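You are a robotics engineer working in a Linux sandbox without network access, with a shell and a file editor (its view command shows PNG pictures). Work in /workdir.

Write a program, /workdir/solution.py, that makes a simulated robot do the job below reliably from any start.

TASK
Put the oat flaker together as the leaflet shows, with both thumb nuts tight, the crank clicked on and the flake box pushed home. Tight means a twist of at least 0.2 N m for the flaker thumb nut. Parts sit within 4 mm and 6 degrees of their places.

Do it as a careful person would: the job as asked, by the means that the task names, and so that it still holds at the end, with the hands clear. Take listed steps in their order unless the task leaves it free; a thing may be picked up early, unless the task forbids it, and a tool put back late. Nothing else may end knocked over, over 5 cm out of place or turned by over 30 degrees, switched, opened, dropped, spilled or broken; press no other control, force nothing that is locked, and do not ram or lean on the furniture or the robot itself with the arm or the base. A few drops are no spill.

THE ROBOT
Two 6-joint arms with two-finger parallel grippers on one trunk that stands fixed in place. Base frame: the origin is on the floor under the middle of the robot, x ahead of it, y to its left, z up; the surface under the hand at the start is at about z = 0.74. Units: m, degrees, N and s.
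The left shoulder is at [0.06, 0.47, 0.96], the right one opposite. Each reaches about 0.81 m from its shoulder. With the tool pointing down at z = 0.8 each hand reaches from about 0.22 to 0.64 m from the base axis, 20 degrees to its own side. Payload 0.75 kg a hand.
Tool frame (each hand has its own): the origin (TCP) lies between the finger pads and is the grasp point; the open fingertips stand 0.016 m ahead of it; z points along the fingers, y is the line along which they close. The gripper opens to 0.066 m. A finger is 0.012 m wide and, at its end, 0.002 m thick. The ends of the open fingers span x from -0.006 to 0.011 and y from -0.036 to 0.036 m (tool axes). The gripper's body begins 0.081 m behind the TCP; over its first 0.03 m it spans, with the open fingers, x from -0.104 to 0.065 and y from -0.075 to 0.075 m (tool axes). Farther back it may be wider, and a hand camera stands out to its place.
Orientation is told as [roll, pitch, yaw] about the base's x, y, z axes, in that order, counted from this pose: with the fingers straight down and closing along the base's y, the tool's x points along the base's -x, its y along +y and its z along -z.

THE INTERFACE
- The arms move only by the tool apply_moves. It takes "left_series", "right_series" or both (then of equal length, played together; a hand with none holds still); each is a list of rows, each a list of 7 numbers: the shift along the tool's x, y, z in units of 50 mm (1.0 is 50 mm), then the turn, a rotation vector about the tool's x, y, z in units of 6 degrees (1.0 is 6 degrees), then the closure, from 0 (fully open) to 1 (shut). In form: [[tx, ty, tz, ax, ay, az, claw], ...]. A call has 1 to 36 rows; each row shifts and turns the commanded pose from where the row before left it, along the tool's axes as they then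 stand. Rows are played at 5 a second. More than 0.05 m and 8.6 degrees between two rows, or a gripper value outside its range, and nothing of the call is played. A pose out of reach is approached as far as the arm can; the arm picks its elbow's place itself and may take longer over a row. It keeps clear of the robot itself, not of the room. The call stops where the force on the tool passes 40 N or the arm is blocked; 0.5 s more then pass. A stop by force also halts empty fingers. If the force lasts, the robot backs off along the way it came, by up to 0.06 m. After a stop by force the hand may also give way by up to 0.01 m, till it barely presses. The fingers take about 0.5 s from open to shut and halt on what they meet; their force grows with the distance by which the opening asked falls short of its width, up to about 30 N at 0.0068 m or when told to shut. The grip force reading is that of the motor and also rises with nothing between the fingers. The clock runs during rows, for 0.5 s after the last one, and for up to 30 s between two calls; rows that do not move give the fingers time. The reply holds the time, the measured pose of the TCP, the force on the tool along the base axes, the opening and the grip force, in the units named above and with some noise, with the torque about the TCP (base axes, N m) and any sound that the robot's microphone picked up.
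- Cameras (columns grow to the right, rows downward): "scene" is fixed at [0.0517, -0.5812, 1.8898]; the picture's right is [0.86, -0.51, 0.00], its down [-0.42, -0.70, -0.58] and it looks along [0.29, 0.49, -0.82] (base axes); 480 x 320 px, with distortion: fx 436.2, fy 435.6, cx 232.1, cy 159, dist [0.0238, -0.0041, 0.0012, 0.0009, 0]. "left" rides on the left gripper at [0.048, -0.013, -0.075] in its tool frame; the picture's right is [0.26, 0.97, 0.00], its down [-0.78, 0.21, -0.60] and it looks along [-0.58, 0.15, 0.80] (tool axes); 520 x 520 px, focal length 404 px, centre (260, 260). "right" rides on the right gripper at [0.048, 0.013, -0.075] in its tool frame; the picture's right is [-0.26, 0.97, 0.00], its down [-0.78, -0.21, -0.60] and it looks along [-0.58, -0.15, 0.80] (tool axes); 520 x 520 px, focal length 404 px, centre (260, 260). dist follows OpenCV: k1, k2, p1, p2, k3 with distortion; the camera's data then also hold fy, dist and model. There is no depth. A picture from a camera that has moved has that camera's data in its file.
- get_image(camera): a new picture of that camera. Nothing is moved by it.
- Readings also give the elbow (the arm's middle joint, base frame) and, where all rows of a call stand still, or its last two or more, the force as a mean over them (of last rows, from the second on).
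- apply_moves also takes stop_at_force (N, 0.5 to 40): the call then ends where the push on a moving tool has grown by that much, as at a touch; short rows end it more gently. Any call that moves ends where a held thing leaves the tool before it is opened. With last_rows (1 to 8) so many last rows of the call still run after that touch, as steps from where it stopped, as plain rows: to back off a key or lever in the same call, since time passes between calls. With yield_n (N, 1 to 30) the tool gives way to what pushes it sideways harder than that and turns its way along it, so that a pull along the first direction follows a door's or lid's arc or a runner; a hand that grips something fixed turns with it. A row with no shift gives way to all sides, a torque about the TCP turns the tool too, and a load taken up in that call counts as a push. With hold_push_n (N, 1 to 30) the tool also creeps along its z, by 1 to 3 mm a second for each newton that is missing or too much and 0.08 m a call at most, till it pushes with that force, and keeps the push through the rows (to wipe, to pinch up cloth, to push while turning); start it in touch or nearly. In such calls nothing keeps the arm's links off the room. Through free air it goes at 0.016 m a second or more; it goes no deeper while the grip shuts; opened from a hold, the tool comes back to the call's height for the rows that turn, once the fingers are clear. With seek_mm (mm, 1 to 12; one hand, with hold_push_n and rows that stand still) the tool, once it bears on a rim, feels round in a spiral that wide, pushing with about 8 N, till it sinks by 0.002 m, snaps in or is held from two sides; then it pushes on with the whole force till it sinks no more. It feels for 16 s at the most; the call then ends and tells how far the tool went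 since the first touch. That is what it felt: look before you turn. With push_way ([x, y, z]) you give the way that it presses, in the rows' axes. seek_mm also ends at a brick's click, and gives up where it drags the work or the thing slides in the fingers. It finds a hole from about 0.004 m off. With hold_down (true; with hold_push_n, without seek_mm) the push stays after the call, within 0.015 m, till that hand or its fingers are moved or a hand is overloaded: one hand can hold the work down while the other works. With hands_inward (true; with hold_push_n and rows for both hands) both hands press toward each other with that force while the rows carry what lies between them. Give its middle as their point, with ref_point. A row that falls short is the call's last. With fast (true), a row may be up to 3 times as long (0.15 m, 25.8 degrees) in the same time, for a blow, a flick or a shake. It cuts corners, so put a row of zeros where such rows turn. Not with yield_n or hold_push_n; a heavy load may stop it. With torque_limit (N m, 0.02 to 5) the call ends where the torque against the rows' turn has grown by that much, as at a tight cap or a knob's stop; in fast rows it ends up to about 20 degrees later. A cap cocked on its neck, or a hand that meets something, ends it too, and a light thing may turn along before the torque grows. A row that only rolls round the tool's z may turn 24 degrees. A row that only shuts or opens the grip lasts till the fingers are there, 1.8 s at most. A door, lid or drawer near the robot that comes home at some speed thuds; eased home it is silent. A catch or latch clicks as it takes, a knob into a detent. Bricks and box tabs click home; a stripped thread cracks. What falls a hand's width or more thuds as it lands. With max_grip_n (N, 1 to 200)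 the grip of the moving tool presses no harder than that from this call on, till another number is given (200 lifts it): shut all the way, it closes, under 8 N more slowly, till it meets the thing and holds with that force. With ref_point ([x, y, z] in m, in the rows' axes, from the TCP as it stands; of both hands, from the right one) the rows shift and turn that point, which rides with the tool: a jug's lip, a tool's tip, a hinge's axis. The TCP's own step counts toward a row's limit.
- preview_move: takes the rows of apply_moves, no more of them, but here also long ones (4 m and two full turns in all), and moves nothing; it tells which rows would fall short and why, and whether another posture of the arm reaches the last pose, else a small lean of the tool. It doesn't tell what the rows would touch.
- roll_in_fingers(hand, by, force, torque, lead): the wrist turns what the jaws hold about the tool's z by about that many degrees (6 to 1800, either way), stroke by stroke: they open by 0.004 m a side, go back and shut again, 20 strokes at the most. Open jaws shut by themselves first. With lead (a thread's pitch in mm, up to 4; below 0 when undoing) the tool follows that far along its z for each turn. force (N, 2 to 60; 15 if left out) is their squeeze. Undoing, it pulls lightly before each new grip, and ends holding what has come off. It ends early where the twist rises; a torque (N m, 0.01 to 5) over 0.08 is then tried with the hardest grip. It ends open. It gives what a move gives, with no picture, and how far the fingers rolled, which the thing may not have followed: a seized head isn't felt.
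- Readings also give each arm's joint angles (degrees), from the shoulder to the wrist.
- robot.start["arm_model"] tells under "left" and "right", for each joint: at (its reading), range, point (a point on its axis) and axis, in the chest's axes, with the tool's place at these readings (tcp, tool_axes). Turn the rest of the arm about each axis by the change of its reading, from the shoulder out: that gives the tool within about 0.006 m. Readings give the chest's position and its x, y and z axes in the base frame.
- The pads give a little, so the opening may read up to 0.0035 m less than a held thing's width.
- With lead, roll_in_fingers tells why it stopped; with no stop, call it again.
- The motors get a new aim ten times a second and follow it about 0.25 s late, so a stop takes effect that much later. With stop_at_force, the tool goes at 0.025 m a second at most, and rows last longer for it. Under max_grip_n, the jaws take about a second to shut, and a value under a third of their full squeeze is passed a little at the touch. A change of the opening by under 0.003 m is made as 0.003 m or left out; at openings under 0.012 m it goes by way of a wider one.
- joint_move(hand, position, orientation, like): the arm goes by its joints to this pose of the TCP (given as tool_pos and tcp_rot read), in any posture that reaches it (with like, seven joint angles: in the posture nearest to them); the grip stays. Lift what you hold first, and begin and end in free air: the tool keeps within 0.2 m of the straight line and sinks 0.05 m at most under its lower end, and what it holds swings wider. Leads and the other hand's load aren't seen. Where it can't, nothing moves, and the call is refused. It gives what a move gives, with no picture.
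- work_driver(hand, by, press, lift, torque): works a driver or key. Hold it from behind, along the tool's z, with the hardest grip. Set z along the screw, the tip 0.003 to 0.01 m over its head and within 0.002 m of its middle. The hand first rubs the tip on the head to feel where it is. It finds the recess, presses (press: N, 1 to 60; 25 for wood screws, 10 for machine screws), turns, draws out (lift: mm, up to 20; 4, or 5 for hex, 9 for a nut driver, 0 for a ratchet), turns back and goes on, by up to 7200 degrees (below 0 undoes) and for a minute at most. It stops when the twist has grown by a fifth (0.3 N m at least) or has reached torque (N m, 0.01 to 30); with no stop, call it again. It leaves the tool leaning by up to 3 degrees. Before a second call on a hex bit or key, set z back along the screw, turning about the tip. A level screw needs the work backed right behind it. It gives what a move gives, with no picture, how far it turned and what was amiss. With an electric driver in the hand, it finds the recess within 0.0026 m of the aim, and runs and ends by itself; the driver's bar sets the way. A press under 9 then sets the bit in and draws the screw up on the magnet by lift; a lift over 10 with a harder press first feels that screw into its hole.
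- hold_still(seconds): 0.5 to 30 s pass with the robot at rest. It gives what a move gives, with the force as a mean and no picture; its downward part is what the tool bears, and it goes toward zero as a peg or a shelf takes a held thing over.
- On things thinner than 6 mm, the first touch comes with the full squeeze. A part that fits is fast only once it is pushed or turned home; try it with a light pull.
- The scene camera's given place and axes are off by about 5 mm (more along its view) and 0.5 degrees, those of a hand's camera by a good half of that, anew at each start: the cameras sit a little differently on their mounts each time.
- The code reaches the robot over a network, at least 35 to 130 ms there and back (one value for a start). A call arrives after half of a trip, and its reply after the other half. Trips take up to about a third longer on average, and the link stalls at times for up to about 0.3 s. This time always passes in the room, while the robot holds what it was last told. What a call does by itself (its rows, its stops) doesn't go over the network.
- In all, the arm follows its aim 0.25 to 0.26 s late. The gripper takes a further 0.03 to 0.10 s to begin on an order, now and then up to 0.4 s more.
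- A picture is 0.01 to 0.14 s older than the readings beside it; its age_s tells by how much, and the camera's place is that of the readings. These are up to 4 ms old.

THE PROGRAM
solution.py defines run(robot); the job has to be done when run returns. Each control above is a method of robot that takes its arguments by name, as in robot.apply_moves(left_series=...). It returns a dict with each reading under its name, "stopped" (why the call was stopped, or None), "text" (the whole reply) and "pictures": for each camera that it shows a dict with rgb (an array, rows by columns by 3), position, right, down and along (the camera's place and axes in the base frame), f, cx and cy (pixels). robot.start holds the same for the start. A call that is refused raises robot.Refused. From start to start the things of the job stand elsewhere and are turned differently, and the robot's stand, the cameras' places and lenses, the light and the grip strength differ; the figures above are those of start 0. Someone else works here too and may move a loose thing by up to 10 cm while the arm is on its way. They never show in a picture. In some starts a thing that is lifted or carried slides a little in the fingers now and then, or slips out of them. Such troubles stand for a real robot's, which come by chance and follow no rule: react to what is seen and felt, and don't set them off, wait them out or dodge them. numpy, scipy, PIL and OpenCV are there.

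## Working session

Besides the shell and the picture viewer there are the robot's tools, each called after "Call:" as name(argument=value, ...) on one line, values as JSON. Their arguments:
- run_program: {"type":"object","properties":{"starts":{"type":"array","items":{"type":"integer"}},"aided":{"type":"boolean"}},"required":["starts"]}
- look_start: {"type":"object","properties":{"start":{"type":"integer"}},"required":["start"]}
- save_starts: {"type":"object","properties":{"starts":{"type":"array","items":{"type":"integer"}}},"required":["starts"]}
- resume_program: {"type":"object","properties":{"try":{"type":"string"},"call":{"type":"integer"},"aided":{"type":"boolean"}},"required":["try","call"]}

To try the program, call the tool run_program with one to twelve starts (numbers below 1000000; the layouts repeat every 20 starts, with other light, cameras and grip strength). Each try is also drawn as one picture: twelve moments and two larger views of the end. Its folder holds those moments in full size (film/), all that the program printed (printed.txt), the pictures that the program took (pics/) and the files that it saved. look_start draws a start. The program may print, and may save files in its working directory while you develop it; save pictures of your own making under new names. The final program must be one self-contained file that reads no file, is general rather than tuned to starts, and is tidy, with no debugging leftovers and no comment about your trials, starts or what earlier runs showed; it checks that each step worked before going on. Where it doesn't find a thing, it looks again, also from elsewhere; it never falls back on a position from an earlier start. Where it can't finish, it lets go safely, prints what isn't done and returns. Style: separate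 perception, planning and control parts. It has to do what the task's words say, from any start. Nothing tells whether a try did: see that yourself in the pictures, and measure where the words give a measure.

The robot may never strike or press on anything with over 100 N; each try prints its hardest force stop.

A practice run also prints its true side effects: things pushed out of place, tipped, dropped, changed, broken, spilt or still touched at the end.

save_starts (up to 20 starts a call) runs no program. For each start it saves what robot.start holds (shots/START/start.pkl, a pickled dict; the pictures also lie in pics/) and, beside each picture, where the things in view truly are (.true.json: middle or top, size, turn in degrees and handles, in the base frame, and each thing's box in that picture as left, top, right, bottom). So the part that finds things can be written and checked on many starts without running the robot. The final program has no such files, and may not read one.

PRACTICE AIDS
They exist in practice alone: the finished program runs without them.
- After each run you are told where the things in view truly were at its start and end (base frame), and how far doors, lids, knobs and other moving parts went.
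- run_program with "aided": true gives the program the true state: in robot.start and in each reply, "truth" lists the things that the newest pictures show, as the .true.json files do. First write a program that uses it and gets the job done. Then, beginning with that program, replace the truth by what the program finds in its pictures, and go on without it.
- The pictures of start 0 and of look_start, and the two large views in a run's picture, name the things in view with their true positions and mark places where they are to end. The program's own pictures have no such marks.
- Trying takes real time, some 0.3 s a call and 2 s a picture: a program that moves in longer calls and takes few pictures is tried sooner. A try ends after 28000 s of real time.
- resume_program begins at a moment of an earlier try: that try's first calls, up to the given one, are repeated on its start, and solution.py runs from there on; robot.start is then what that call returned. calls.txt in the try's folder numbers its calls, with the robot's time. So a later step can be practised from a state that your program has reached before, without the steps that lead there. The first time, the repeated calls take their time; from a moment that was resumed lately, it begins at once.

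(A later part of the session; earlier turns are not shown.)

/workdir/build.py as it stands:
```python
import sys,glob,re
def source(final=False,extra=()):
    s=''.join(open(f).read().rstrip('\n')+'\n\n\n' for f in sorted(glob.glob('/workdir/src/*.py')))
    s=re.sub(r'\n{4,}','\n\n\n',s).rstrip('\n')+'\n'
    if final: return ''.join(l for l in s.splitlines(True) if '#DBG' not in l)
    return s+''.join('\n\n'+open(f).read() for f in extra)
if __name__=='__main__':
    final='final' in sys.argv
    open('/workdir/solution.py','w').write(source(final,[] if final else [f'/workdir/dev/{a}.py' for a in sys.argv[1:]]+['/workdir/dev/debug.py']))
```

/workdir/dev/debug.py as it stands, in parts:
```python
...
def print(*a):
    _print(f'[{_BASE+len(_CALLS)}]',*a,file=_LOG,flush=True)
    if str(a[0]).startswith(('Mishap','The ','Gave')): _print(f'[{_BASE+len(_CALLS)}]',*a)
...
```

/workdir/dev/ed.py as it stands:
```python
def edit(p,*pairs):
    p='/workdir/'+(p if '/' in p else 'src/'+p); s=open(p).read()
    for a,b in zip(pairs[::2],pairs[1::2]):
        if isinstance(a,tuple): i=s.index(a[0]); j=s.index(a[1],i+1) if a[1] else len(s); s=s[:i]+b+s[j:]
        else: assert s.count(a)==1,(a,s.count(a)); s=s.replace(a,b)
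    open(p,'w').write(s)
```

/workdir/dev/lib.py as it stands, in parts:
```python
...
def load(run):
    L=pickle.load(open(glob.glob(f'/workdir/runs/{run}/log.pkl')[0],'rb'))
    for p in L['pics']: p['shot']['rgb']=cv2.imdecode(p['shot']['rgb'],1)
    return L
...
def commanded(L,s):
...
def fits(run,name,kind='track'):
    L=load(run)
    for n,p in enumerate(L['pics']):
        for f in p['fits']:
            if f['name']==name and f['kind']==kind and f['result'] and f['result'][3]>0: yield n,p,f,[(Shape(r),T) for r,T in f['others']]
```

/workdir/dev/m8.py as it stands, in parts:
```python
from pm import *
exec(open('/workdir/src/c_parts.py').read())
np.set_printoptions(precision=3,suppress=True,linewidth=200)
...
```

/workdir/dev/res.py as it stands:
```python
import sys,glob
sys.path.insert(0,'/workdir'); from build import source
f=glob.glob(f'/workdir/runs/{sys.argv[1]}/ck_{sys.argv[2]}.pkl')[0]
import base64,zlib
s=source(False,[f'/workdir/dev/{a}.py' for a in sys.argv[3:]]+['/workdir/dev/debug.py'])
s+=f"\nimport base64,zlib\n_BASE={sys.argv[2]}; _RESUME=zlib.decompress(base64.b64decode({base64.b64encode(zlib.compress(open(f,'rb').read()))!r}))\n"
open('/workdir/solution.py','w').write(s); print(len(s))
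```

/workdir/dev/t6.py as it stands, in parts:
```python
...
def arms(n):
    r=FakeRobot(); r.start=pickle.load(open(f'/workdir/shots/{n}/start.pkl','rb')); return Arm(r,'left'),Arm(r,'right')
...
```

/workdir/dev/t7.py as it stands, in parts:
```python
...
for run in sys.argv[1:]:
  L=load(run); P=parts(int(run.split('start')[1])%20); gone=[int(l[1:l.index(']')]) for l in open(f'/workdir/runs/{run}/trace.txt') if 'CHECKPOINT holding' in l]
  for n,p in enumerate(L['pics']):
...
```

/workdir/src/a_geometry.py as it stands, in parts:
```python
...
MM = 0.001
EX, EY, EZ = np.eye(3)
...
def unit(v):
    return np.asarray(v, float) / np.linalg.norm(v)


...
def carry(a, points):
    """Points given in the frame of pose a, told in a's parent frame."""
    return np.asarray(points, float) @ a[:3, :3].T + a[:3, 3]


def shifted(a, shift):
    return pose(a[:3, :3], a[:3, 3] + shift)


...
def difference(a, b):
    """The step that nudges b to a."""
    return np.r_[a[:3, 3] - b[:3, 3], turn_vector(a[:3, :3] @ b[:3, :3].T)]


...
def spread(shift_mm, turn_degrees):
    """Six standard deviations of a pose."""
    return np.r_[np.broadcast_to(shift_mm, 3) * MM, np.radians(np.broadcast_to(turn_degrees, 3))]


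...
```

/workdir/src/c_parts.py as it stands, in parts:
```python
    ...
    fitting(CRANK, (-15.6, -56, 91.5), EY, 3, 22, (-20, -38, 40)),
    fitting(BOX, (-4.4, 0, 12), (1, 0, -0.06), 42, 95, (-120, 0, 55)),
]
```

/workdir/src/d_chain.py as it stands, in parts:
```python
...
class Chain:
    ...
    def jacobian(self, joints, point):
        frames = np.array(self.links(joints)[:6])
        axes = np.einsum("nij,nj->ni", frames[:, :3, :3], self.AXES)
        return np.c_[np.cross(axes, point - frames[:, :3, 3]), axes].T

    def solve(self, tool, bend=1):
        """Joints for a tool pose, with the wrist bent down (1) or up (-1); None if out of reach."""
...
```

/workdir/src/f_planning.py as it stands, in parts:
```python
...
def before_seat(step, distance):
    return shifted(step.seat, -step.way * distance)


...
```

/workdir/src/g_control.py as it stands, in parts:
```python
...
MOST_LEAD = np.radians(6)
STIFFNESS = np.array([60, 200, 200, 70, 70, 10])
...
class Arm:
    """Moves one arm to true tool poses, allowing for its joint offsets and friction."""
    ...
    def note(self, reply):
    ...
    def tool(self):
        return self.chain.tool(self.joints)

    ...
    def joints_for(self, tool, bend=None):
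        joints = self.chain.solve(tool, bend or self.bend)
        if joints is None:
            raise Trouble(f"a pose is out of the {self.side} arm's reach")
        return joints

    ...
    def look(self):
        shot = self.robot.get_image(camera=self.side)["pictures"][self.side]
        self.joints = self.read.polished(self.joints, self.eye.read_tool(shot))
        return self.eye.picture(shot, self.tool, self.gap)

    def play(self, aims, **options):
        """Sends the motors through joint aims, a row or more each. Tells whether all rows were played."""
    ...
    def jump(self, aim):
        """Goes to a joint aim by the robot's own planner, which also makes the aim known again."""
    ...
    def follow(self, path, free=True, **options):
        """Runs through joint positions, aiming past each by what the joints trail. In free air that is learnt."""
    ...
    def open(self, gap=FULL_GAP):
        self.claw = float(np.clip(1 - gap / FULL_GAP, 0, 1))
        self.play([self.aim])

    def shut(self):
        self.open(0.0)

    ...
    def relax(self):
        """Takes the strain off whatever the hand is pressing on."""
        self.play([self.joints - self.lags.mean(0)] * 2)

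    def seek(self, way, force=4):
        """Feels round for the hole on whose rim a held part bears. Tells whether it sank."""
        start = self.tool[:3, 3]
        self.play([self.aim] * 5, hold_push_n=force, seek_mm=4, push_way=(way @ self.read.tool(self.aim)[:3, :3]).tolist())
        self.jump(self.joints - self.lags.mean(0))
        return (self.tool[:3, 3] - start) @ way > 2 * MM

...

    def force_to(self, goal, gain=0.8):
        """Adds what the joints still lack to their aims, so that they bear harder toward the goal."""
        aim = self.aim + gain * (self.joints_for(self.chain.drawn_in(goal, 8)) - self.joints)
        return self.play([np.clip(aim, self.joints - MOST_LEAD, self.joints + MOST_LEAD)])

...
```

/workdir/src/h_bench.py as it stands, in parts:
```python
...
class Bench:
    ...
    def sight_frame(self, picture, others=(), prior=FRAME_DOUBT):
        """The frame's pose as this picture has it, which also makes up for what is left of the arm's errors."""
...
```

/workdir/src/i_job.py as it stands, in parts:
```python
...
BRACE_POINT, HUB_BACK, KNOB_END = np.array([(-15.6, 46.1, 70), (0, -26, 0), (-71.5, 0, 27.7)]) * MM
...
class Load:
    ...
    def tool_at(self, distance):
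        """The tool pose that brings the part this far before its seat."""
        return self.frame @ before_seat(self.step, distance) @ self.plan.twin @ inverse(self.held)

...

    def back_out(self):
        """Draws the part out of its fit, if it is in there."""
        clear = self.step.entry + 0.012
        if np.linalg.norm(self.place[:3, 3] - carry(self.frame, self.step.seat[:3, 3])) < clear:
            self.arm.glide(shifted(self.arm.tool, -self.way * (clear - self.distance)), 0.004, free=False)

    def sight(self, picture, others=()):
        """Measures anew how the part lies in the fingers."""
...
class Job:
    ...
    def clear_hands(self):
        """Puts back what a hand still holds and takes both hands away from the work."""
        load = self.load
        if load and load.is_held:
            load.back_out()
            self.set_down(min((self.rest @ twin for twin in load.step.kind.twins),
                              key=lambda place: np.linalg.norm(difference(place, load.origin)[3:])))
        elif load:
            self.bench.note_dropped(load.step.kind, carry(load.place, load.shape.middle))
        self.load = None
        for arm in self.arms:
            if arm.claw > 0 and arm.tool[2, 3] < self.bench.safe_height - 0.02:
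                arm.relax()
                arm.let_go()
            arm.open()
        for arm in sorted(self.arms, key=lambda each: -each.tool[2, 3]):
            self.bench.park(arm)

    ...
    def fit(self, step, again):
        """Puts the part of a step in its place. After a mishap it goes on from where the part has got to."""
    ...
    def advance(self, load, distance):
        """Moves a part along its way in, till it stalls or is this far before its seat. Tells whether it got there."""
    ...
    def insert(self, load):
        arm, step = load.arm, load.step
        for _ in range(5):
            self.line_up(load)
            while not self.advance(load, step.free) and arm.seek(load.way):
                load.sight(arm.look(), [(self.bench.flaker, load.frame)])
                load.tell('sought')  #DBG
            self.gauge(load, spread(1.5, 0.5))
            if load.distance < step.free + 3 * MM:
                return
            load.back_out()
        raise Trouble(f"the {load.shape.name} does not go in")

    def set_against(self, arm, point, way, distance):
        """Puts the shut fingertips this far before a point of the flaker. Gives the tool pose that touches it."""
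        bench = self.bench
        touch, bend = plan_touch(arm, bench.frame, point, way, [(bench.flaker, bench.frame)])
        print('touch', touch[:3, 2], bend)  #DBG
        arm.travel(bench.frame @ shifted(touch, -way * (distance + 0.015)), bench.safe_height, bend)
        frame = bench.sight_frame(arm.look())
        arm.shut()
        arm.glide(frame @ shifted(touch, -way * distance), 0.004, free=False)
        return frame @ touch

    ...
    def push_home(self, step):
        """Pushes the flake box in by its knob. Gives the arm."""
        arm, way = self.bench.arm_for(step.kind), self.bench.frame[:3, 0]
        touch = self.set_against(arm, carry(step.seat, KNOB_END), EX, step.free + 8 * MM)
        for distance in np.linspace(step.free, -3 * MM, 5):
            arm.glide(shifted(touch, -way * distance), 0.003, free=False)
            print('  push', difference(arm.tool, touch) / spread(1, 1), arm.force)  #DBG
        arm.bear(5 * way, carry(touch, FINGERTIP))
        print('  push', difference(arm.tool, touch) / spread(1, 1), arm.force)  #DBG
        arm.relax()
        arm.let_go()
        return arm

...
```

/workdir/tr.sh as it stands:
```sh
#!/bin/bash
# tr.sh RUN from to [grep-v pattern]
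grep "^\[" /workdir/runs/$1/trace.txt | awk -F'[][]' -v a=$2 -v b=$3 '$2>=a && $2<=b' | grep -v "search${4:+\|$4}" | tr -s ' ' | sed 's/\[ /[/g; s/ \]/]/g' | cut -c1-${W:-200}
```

View /workdir/tmp/a.jpg

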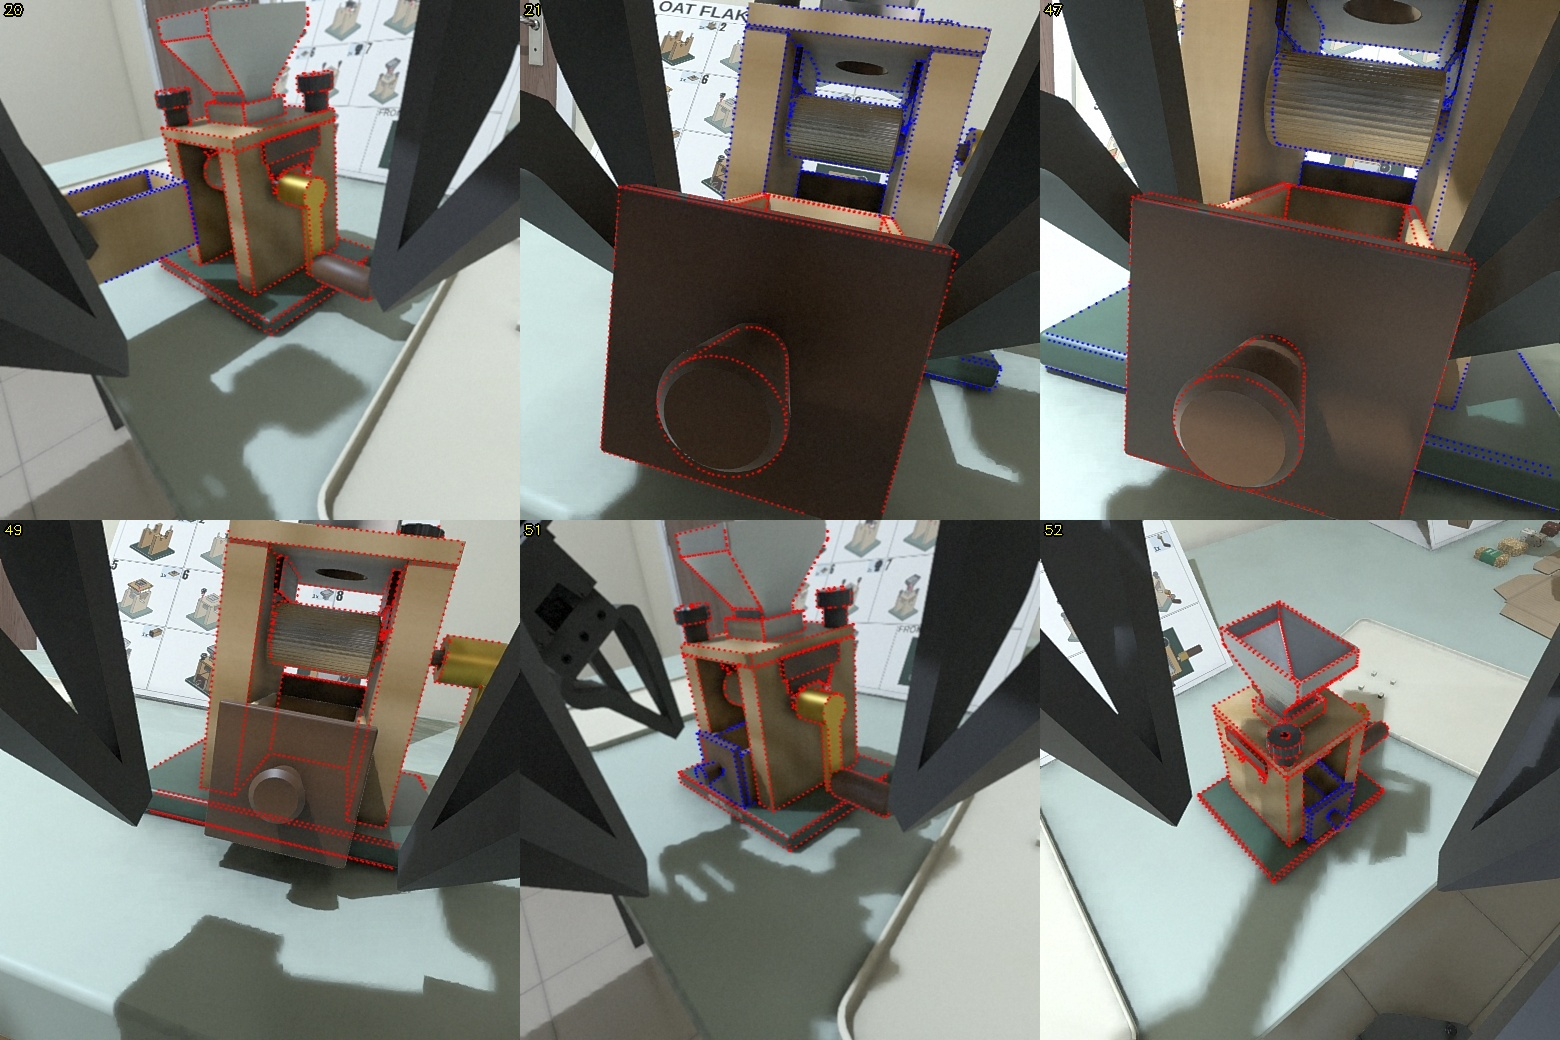

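```bash
cd /workdir/dev && cat > lagv.py <<'E'
from t6 import *
run,s,lo,hi=sys.argv[1:5]; a=dict(zip(('left','right'),arms(int(run.split('start')[1])%20)))[s]
L=load(run); t=open(f'/workdir/runs/{run}/trace.txt').read(400); base=int(t[1:t.index(']')])-1 if 'resume' in t else 0; q0=None
for i,C,r in commanded(L,s):
    a.note(r); aim=a.read.solve(C,a.bend)
    if int(lo)<=i+base<=int(hi): print(i+base,L['calls'][i-1][0][:5],'move',np.degrees(a.joints-q0).round(1),'lag',np.degrees(a.joints-aim).round(2),'tau',(-np.r_[a.force,a.moment]@a.read.jacobian(a.joints,a.read.tool(a.joints)[:3,3]))[:3].round(1))
    q0=a.joints
E
python lagv.py 028_start5 left 752 778 | tr -s ' '
```

```text
752 apply move [ 0.6 0.2 -0.4 0.5 -0.2 0.8] lag [-0.13 0.46 0.78 -0.42 0.08 -0.13] tau [-0.4 -0.4 -1.3]
753 apply move [ 0.7 0.2 -0.3 -0. -0.1 0.6] lag [-0.13 0.4 0.89 -0.44 0.24 -0.25] tau [-0.4 -0.6 -1. ]
754 apply move [ 0.7 0.4 -0.6 0.2 -0.4 0.6] lag [-0.16 0.46 0.85 -0.27 0.11 -0.35] tau [-0.7 -0.2 -1.1]
755 apply move [ 0.6 0.5 -0.5 -0.4 -0.1 0.7] lag [-0.3 0.61 0.93 0.19 0.23 -0.4 ] tau [-0.2 -0.6 -1.1]
756 apply move [ 0.7 -0. -0.4 0.1 -0.1 1. ] lag [-0.11 0.59 0.9 -0.53 0.3 0.16] tau [-0.1 -0.4 -1.1]
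757 apply move [ 0.8 0.3 -0.5 0.1 -0.7 0.7] lag [ 0.02 0.33 1. -0.46 -0.1 0.11] tau [-0.3 -0.2 -1.2]
758 apply move [ 0.7 0.5 -0.8 -0.5 -0.1 0.9] lag [-0.09 0.44 0.89 0.02 0.02 0.12] tau [-0.6 -0.2 -0.9]
759 apply move [ 0.7 0.1 -0.5 0.2 -0.4 0.5] lag [ 0.01 0.26 0.94 -0.56 -0.19 0.01] tau [-0.7 -1. -1.4]
760 apply move [ 0.5 0.6 -0.9 0.2 0.3 0.7] lag [-0.18 0.41 0.79 -0.4 0.08 -0.13] tau [ 0.1 -0.4 -0.8]
763 apply move [ 0. 0. -0.2 -0.1 0.1 0.3] lag [-0.18 0.43 0.58 -0.49 0.19 0.19] tau [-0.3 0.2 -0.6]
764 apply move [-3.9 -6.5 2.9 -2.6 5.2 0.4] lag [ 0.06 2.06 0.32 -0.28 -0.15 0.03] tau [ 0.5 -0.5 0.4]
765 apply move [ 0. -0.1 0.2 -0. 0.2 0.1] lag [ 0.07 1.93 0.48 -0.31 0.07 0.12] tau [ 0.1 -1. -0.3]
766 apply move [ -0.2 -10.2 -14.4 -5.7 19.4 16.1] lag [-0.18 1.51 2.14 -0.03 -0.88 -0.6 ] tau [-0.1 -1.5 -0.7]
767 apply move [-3.9 -1.6 2.3 -0.6 1.2 -3.8] lag [-0.09 1.77 0.74 0.08 -0.53 -0.1 ] tau [ 0.7 -0.2 1.1]
768 apply move [ 0.1 15. 14.8 7.3 -23.8 -19.7] lag [-0.08 0.71 -0.23 -0.43 0.31 0.25] tau [0.2 0.7 0.3]
770 apply move [ 0. 0.2 -0. 0.3 -0.1 -0.5] lag [-0.05 0.89 -0.24 -0.12 0.25 -0.3 ] tau [-0.3 0.4 0. ]
771 apply move [ 1.7 -0.1 -0.5 -0.5 -0.8 2.4] lag [-0.27 2.04 0.7 0.12 0.3 -0.34] tau [-0. -0.9 -0.4]
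772 apply move [ 1.1 0. -0.6 0.3 -0.6 1.3] lag [-0.06 0.44 0.65 -0.17 -0.05 0.13] tau [ 0.1 0.2 -0.6]
773 apply move [ 0.9 0.3 -0.7 -0.4 -0.4 0.9] lag [-0.43 0.28 0.87 0.07 -0.07 -0.26] tau [-0.9 -0.2 -1. ]
774 apply move [ 1. 0.3 -1. -0.3 -0.2 1.4] lag [-0.68 0.13 0.86 -0.23 0. -0.17] tau [ 0.4 0.8 -0.6]
775 apply move [ 1. 0.7 -1.2 0.5 -0.6 1.2] lag [-0.83 0.3 0.75 -0.14 -0.32 -0.34] tau [ 0.6 0.8 -0. ]
776 apply move [ 0.8 0.5 -1.2 -0.8 0.1 1.4] lag [-1.2 0.16 0.78 -0.12 -0.36 -0.34] tau [1.2 1. 0.3]
777 apply move [ 1.1 0. -0.7 0.8 0.4 -0. ] lag [-1.39 1.88 0.52 -0.27 -0.07 -0.46] tau [2. 0.7 1.7]
778 apply move [-0.1 -0.1 0.1 0.1 0. -0.5] lag [-0.09 1.04 0.72 0.02 -0.11 -0.51] tau [0. 0.5 0.6]
```

```bash
cd /workdir
python - <<'E'
from dev.ed import edit
edit('g_control.py',
('    def seek(','    def force_to'),'''    def seek(self, way):
        """Feels round for the hole on whose rim a held part bears from above."""
        self.play([self.aim] * 5, hold_push_n=4, seek_mm=4, push_way=(way @ self.read.tool(self.aim)[:3, :3]).tolist())
        self.jump(self.joints - self.lags.mean(0))

    def give(self, force, point):
        """How far the soft joints have to be aimed past their places to put a force on a point."""
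        return force @ self.chain.jacobian(self.joints, point)[:3] / STIFFNESS

    def wriggle(self, centre, way):
        """Circles round a pose while leaning lightly along a level way, so that a part slips off a rim into its hole."""
        side, lead = unit(np.cross(way, EZ)), self.give(1.5 * way, centre[:3, 3])
        shifts = [3.5 * MM * np.sin(angle / 6) * (np.cos(angle) * side + np.sin(angle) * EZ)
                  for angle in np.linspace(0, 6 * np.pi, 34)]
        self.follow([self.joints_for(shifted(centre, shift)) + lead for shift in shifts], free=False)

    def bear(self, force, point):
        """Leans the hand with about this force on what it touches at a point."""
        lead = np.clip(self.give(force, point), -MOST_LEAD, MOST_LEAD)
        self.play([self.joints + lead - np.where(lead > 0, self.lags[0], self.lags[1])] * 2)

    def shove(self, goal, way, most):
        """Pushes something along a level line toward the goal, leaning in as hard as it resists, up to a force."""
        force = 0.0
        for _ in range(50):
            left = (goal[:3, 3] - self.tool[:3, 3]) @ way
            if left < 0 or force > most:
                break
            joints, give = self.joints_for(shifted(goal, (4 * MM - left) * way)), self.give(way, self.tool[:3, 3])
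            self.follow([joints + force * give], free=False)
            force = max(0.0, force + 0.8 * give @ (joints - self.joints) / (give @ give))
            print('  shove', difference(self.tool, shifted(goal, -left * way)) / spread(1, 1), round(left * 1000, 1), round(force, 1), self.force)  #DBG

''')
edit('i_job.py',
'''            while not self.advance(load, step.free) and arm.seek(load.way):
                load.sight(arm.look(), [(self.bench.flaker, load.frame)])
''','''            while not self.advance(load, step.free) and load.feel_way_in():
                load.sight(arm.look(), [(self.bench.flaker, load.frame)])
''',
'''    def back_out(self):''','''    def feel_way_in(self):
        """Works a part that has stalled off the rim of its fit. Tells whether it went on."""
        before = self.distance
        if self.way[2] < -0.5:
            self.arm.seek(self.way)
        else:
            self.arm.wriggle(self.tool_at(before - MM), self.way)
        return self.distance < before - 2 * MM

    def back_out(self):''',
"def set_against(self, arm, point, way, distance):","def set_against(self, arm, point, way, distance, hiding=()):",
"        frame = bench.sight_frame(arm.look())\n        arm.shut()","        frame = bench.sight_frame(arm.look(), hiding)\n        arm.shut()",
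('        touch = self.set_against(arm, carry(step.seat, KNOB_END)','        arm.relax()'),
'''        box = step.kind.shape, self.bench.frame @ before_seat(step, step.free)
        touch = self.set_against(arm, carry(step.seat, KNOB_END), EX, step.free + 8 * MM, [box])
        arm.shove(shifted(touch, 7 * MM * way), way, 6)
''')
E
grep CHECK runs/028_start5/trace.txt; python dev/res.py 028_start5 669
```

```text
[586] CHECKPOINT fit crank
[602] CHECKPOINT holding
[655] CHECKPOINT fit flake box
[669] CHECKPOINT holding
180000
```

Call:
resume_program(try="028_start5", call=669)

```text
start 5: the program ran to its end; ended at 1360 s after 71 calls; force stops 0; side effects: none; picture: runs/029_start5/film.png
truly, at the start (base frame, m): short-axle roller middle [0.58, -0.199, 0.759], turned -121.0 degrees; long-axle roller middle [0.522, -0.232, 0.759], turned 174.0 degrees; bearing block middle [0.371, 0.27, 0.758], turned -90.0 degrees; bearing block middle [0.371, 0.335, 0.758], turned -90.0 degrees; flaker cover middle [0.466, 0.291, 0.755], turned -90.0 degrees; hopper middle [0.571, 0.279, 0.78], turned 0.0 degrees; flake box middle [0.479, 0.389, 0.77], turned -90.0 degrees; flaker thumb nut middle [0.447, -0.332, 0.757], turned -74.0 degrees; flaker thumb nut middle [0.394, -0.348, 0.757], turned -74.0 degrees; crank middle [0.419, -0.264, 0.755], turned -164.0 degrees; flaker parts tray middle [0.471, 0.329, 0.745], turned -90.0 degrees; oat flaker frame middle [0.525, 0.08, 0.817], turned -90.0 degrees; flaker fittings tray middle [0.483, -0.259, 0.745], turned -74.0 degrees
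truly, at the end (base frame, m): short-axle roller middle [0.457, -0.007, 0.832], turned 4.0 degrees; long-axle roller middle [0.427, -0.021, 0.832], turned 4.0 degrees; bearing block middle [0.439, 0.031, 0.851], turned -86.0 degrees; bearing block middle [0.445, -0.044, 0.851], turned -86.0 degrees; flaker cover middle [0.441, -0.007, 0.876], turned -86.0 degrees; hopper middle [0.441, -0.008, 0.909], turned 96.0 degrees; flake box middle [0.425, -0.008, 0.78], turned -86.0 degrees; flaker thumb nut middle [0.483, -0.041, 0.886], turned 31.0 degrees; flaker thumb nut middle [0.4, 0.028, 0.886], turned -2.0 degrees; crank middle [0.433, -0.101, 0.805], turned 7.0 degrees; flaker parts tray middle [0.471, 0.329, 0.745], turned -90.0 degrees; brown gift box lid flap middle [0.465, -0.539, 0.741], turned to 0.0 degrees (shut 90.0, open 0.0); brown gift box left lid wing middle [0.365, -0.632, 0.741], turned to 0.0 degrees (shut 90.0, open 0.0); flaker fittings tray middle [0.485, -0.259, 0.745], turned -74.0 degrees; brown gift box lid middle [0.465, -0.635, 0.741], turned to 0.0 degrees (shut 90.0, open 0.0); brown gift box right lid wing middle [0.565, -0.632, 0.741], turned to 0.0 degrees (shut 90.0, open 0.0)
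truly, parts that move: brown gift box lid flap turns from 90 (shut) to 0 (open) degrees: 0 at the start, 0 to 0 on the way, 0 at the end; brown gift box left lid wing turns from 90 (shut) to 0 (open) degrees: 0 at the start, 0 to 0 on the way, 0 at the end; brown gift box lid turns from 90 (shut) to 0 (open) degrees: 0 at the start, 0 to 0 on the way, 0 at the end; brown gift box right lid wing turns from 90 (shut) to 0 (open) degrees: 0 at the start, 0 to 0 on the way, 0 at the end
[734] The oat flaker is put together.
real 201s cpu 6s pics 10
```

```bash
cd /workdir && W=90 ./tr.sh 029_start5 680 800 "cam\|held\|track" | sed 's/\(\.[0-9]\)[0-9]/\1/g'; python build.py
```

```text
[680] gauged [-105.5 -1.8 2.8 0.2 0.8 -0.3] [-0.5 3.7 0.1]
[684] lined up [-103.5 -1.2 5.3 0.1 -0.5 0.4] [-0.6 2.2 0.]
[685] advance [-97.9 -0.6 3. -0.1 -0. 0.1] [1. -3. -1.5]
[686] advance [-96.2 -1.9 4.7 -0.1 0.3 0.1] [0.2 0.4 -1.7]
[687] advance [-95.7 -0.8 2.2 0.3 0.3 -0.8] [-1.4 0. -2.5]
[689] sought [-89.4 1. 4.9 -0. 0.2 -0.3] [2.2 -7.3 -2.9]
[690] advance [-84.2 -0.3 4.1 0.2 -0. 0.] [-0.8 3.6 1.2]
[691] advance [-79. -1.5 5.3 -0.2 0.1 0.1] [-1.6 4.6 0.4]
[692] advance [-73.9 -1.3 3.5 -0.3 0.1 -0.1] [-1.7 1. 1.6]
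[693] advance [-68.3 0.5 3.1 0.2 0.1 -0.1] [-0.9 1.3 0.4]
[694] advance [-61.4 -1.5 1.7 -0.2 0.2 0.1] [1.1 0.8 -0.8]
[695] advance [-55.7 -1.2 4.1 -0.1 0. -0.] [-2.1 3.7 1.2]
[696] advance [-49.9 -1.4 2.2 -0.1 -0.1 -0.3] [-1.5 4.9 -0.1]
[697] advance [-45.2 0.3 1.3 0.1 0.3 -0.] [-1.8 2.6 0.8]
[698] advance [-41.4 -0.8 1.1 -0.1 0.1 -0.2] [-0.9 3. 1.3]
[700] gauged [-41.2 -0.6 1.8 0. -0.2 -0.] [-0.9 3. 1.3]
[703] touch [0.5 0. -0.8] 1
[710] shove [1.9 -0.9 -0.7 0.0 0.2 -0.3] 58.7 0.4 [-0.6 -1.4 -1.]
[711] shove [3.1 -2.0 2.0 -0.3 -0.1 0.1] 56.7 0.6 [-0.3 -0.6 -1.8]
[712] shove [3.4 -0.5 0.9 -0.2 -0.0 0.0] 53.7 0.7 [-0.3 -0.3 1.]
[713] shove [5.8 -2.4 1.6 -0.2 -0.2 -0.0] 50.4 0.5 [-1.9 5.1 1.5]
[714] shove [5.2 -0.1 1.3 0.2 -0.1 0.] 44.7 0.4 [-1. 0.7 1.]
[715] shove [4.8 0.6 0.7 -0.1 -0.0 0.1] 39.5 0.2 [-0.8 -0.2 0.8]
[716] shove [3.3 -0.4 0.8 -0.0 0.0 -0.2] 34.7 0.3 [-1. 2.8 0.8]
[717] shove [5.3 -0.0 1.7 0.0 -0.0 0.1] 31.3 0.2 [-2.3 2.7 0.7]
[718] shove [3.0 -0.8 1.1 -0.1 -0.2 -0.1] 26.0 0.4 [-2.3 3.8 1.]
[719] shove [3.3 -0.9 0.8 -0.0 -0.0 -0.2] 23.0 0.5 [-1.3 3.9 0.8]
[720] shove [4.4 -0.4 0.7 -0.1 -0.0 -0.2] 19.7 0.4 [-2.6 4.5 0.8]
[721] shove [0.1 -1.8 -0.4 -0.0 0.0 -0.1] 15.3 1.2 [-2.6 4.2 0.7]
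[722] shove [0.5 -3.2 0.5 -0.4 0.0 -0.3] 15.3 1.9 [-2.2 -0.9 -1.5]
[723] shove [-0.0 -1.7 0.7 0.1 -0. -0.3] 15.0 2.6 [-3.7 -1.8 -0.8]
[724] shove [0.2 -3.6 0.3 -0.4 -0.0 -0.6] 15.1 3.4 [-3.2 -2.7 -1.2]
[725] shove [0.1 -1.1 0.5 0.3 0.0 -0.4] 15.1 4.1 [-6.2 -0.2 -1.1]
[726] shove [0.3 -4.0 1.9 -0.3 -0.0 -0.5] 15.1 4.8 [-7.3 0.5 -0.7]
[727] shove [-0.1 -0.8 -0.7 0.0 -0.0 -0.4] 14.9 5.5 [-3.8 -5.2 -1.5]
[728] shove [0.5 -2.3 1.2 -0.0 0.0 -0.3] 15.1 6.2 [-8.9 0.4 -1.6]
[734] inspect flake box None [-1.5 -0.6 0.5 -0.4 0.5 0.2] [0. 0. 0. 0. 0. 0.]
[734] The oat flaker is put together.
```

```bash
cd /workdir && python - <<'E'
from dev.ed import edit
edit('i_job.py',"step.free + 8 * MM, [box]","step.free + 12 * MM, [box]")
edit('c_parts.py',"(-4.4, 0, 12)","(-4.8, 0, 13)")
E
python build.py
```

```text
(no output)
```

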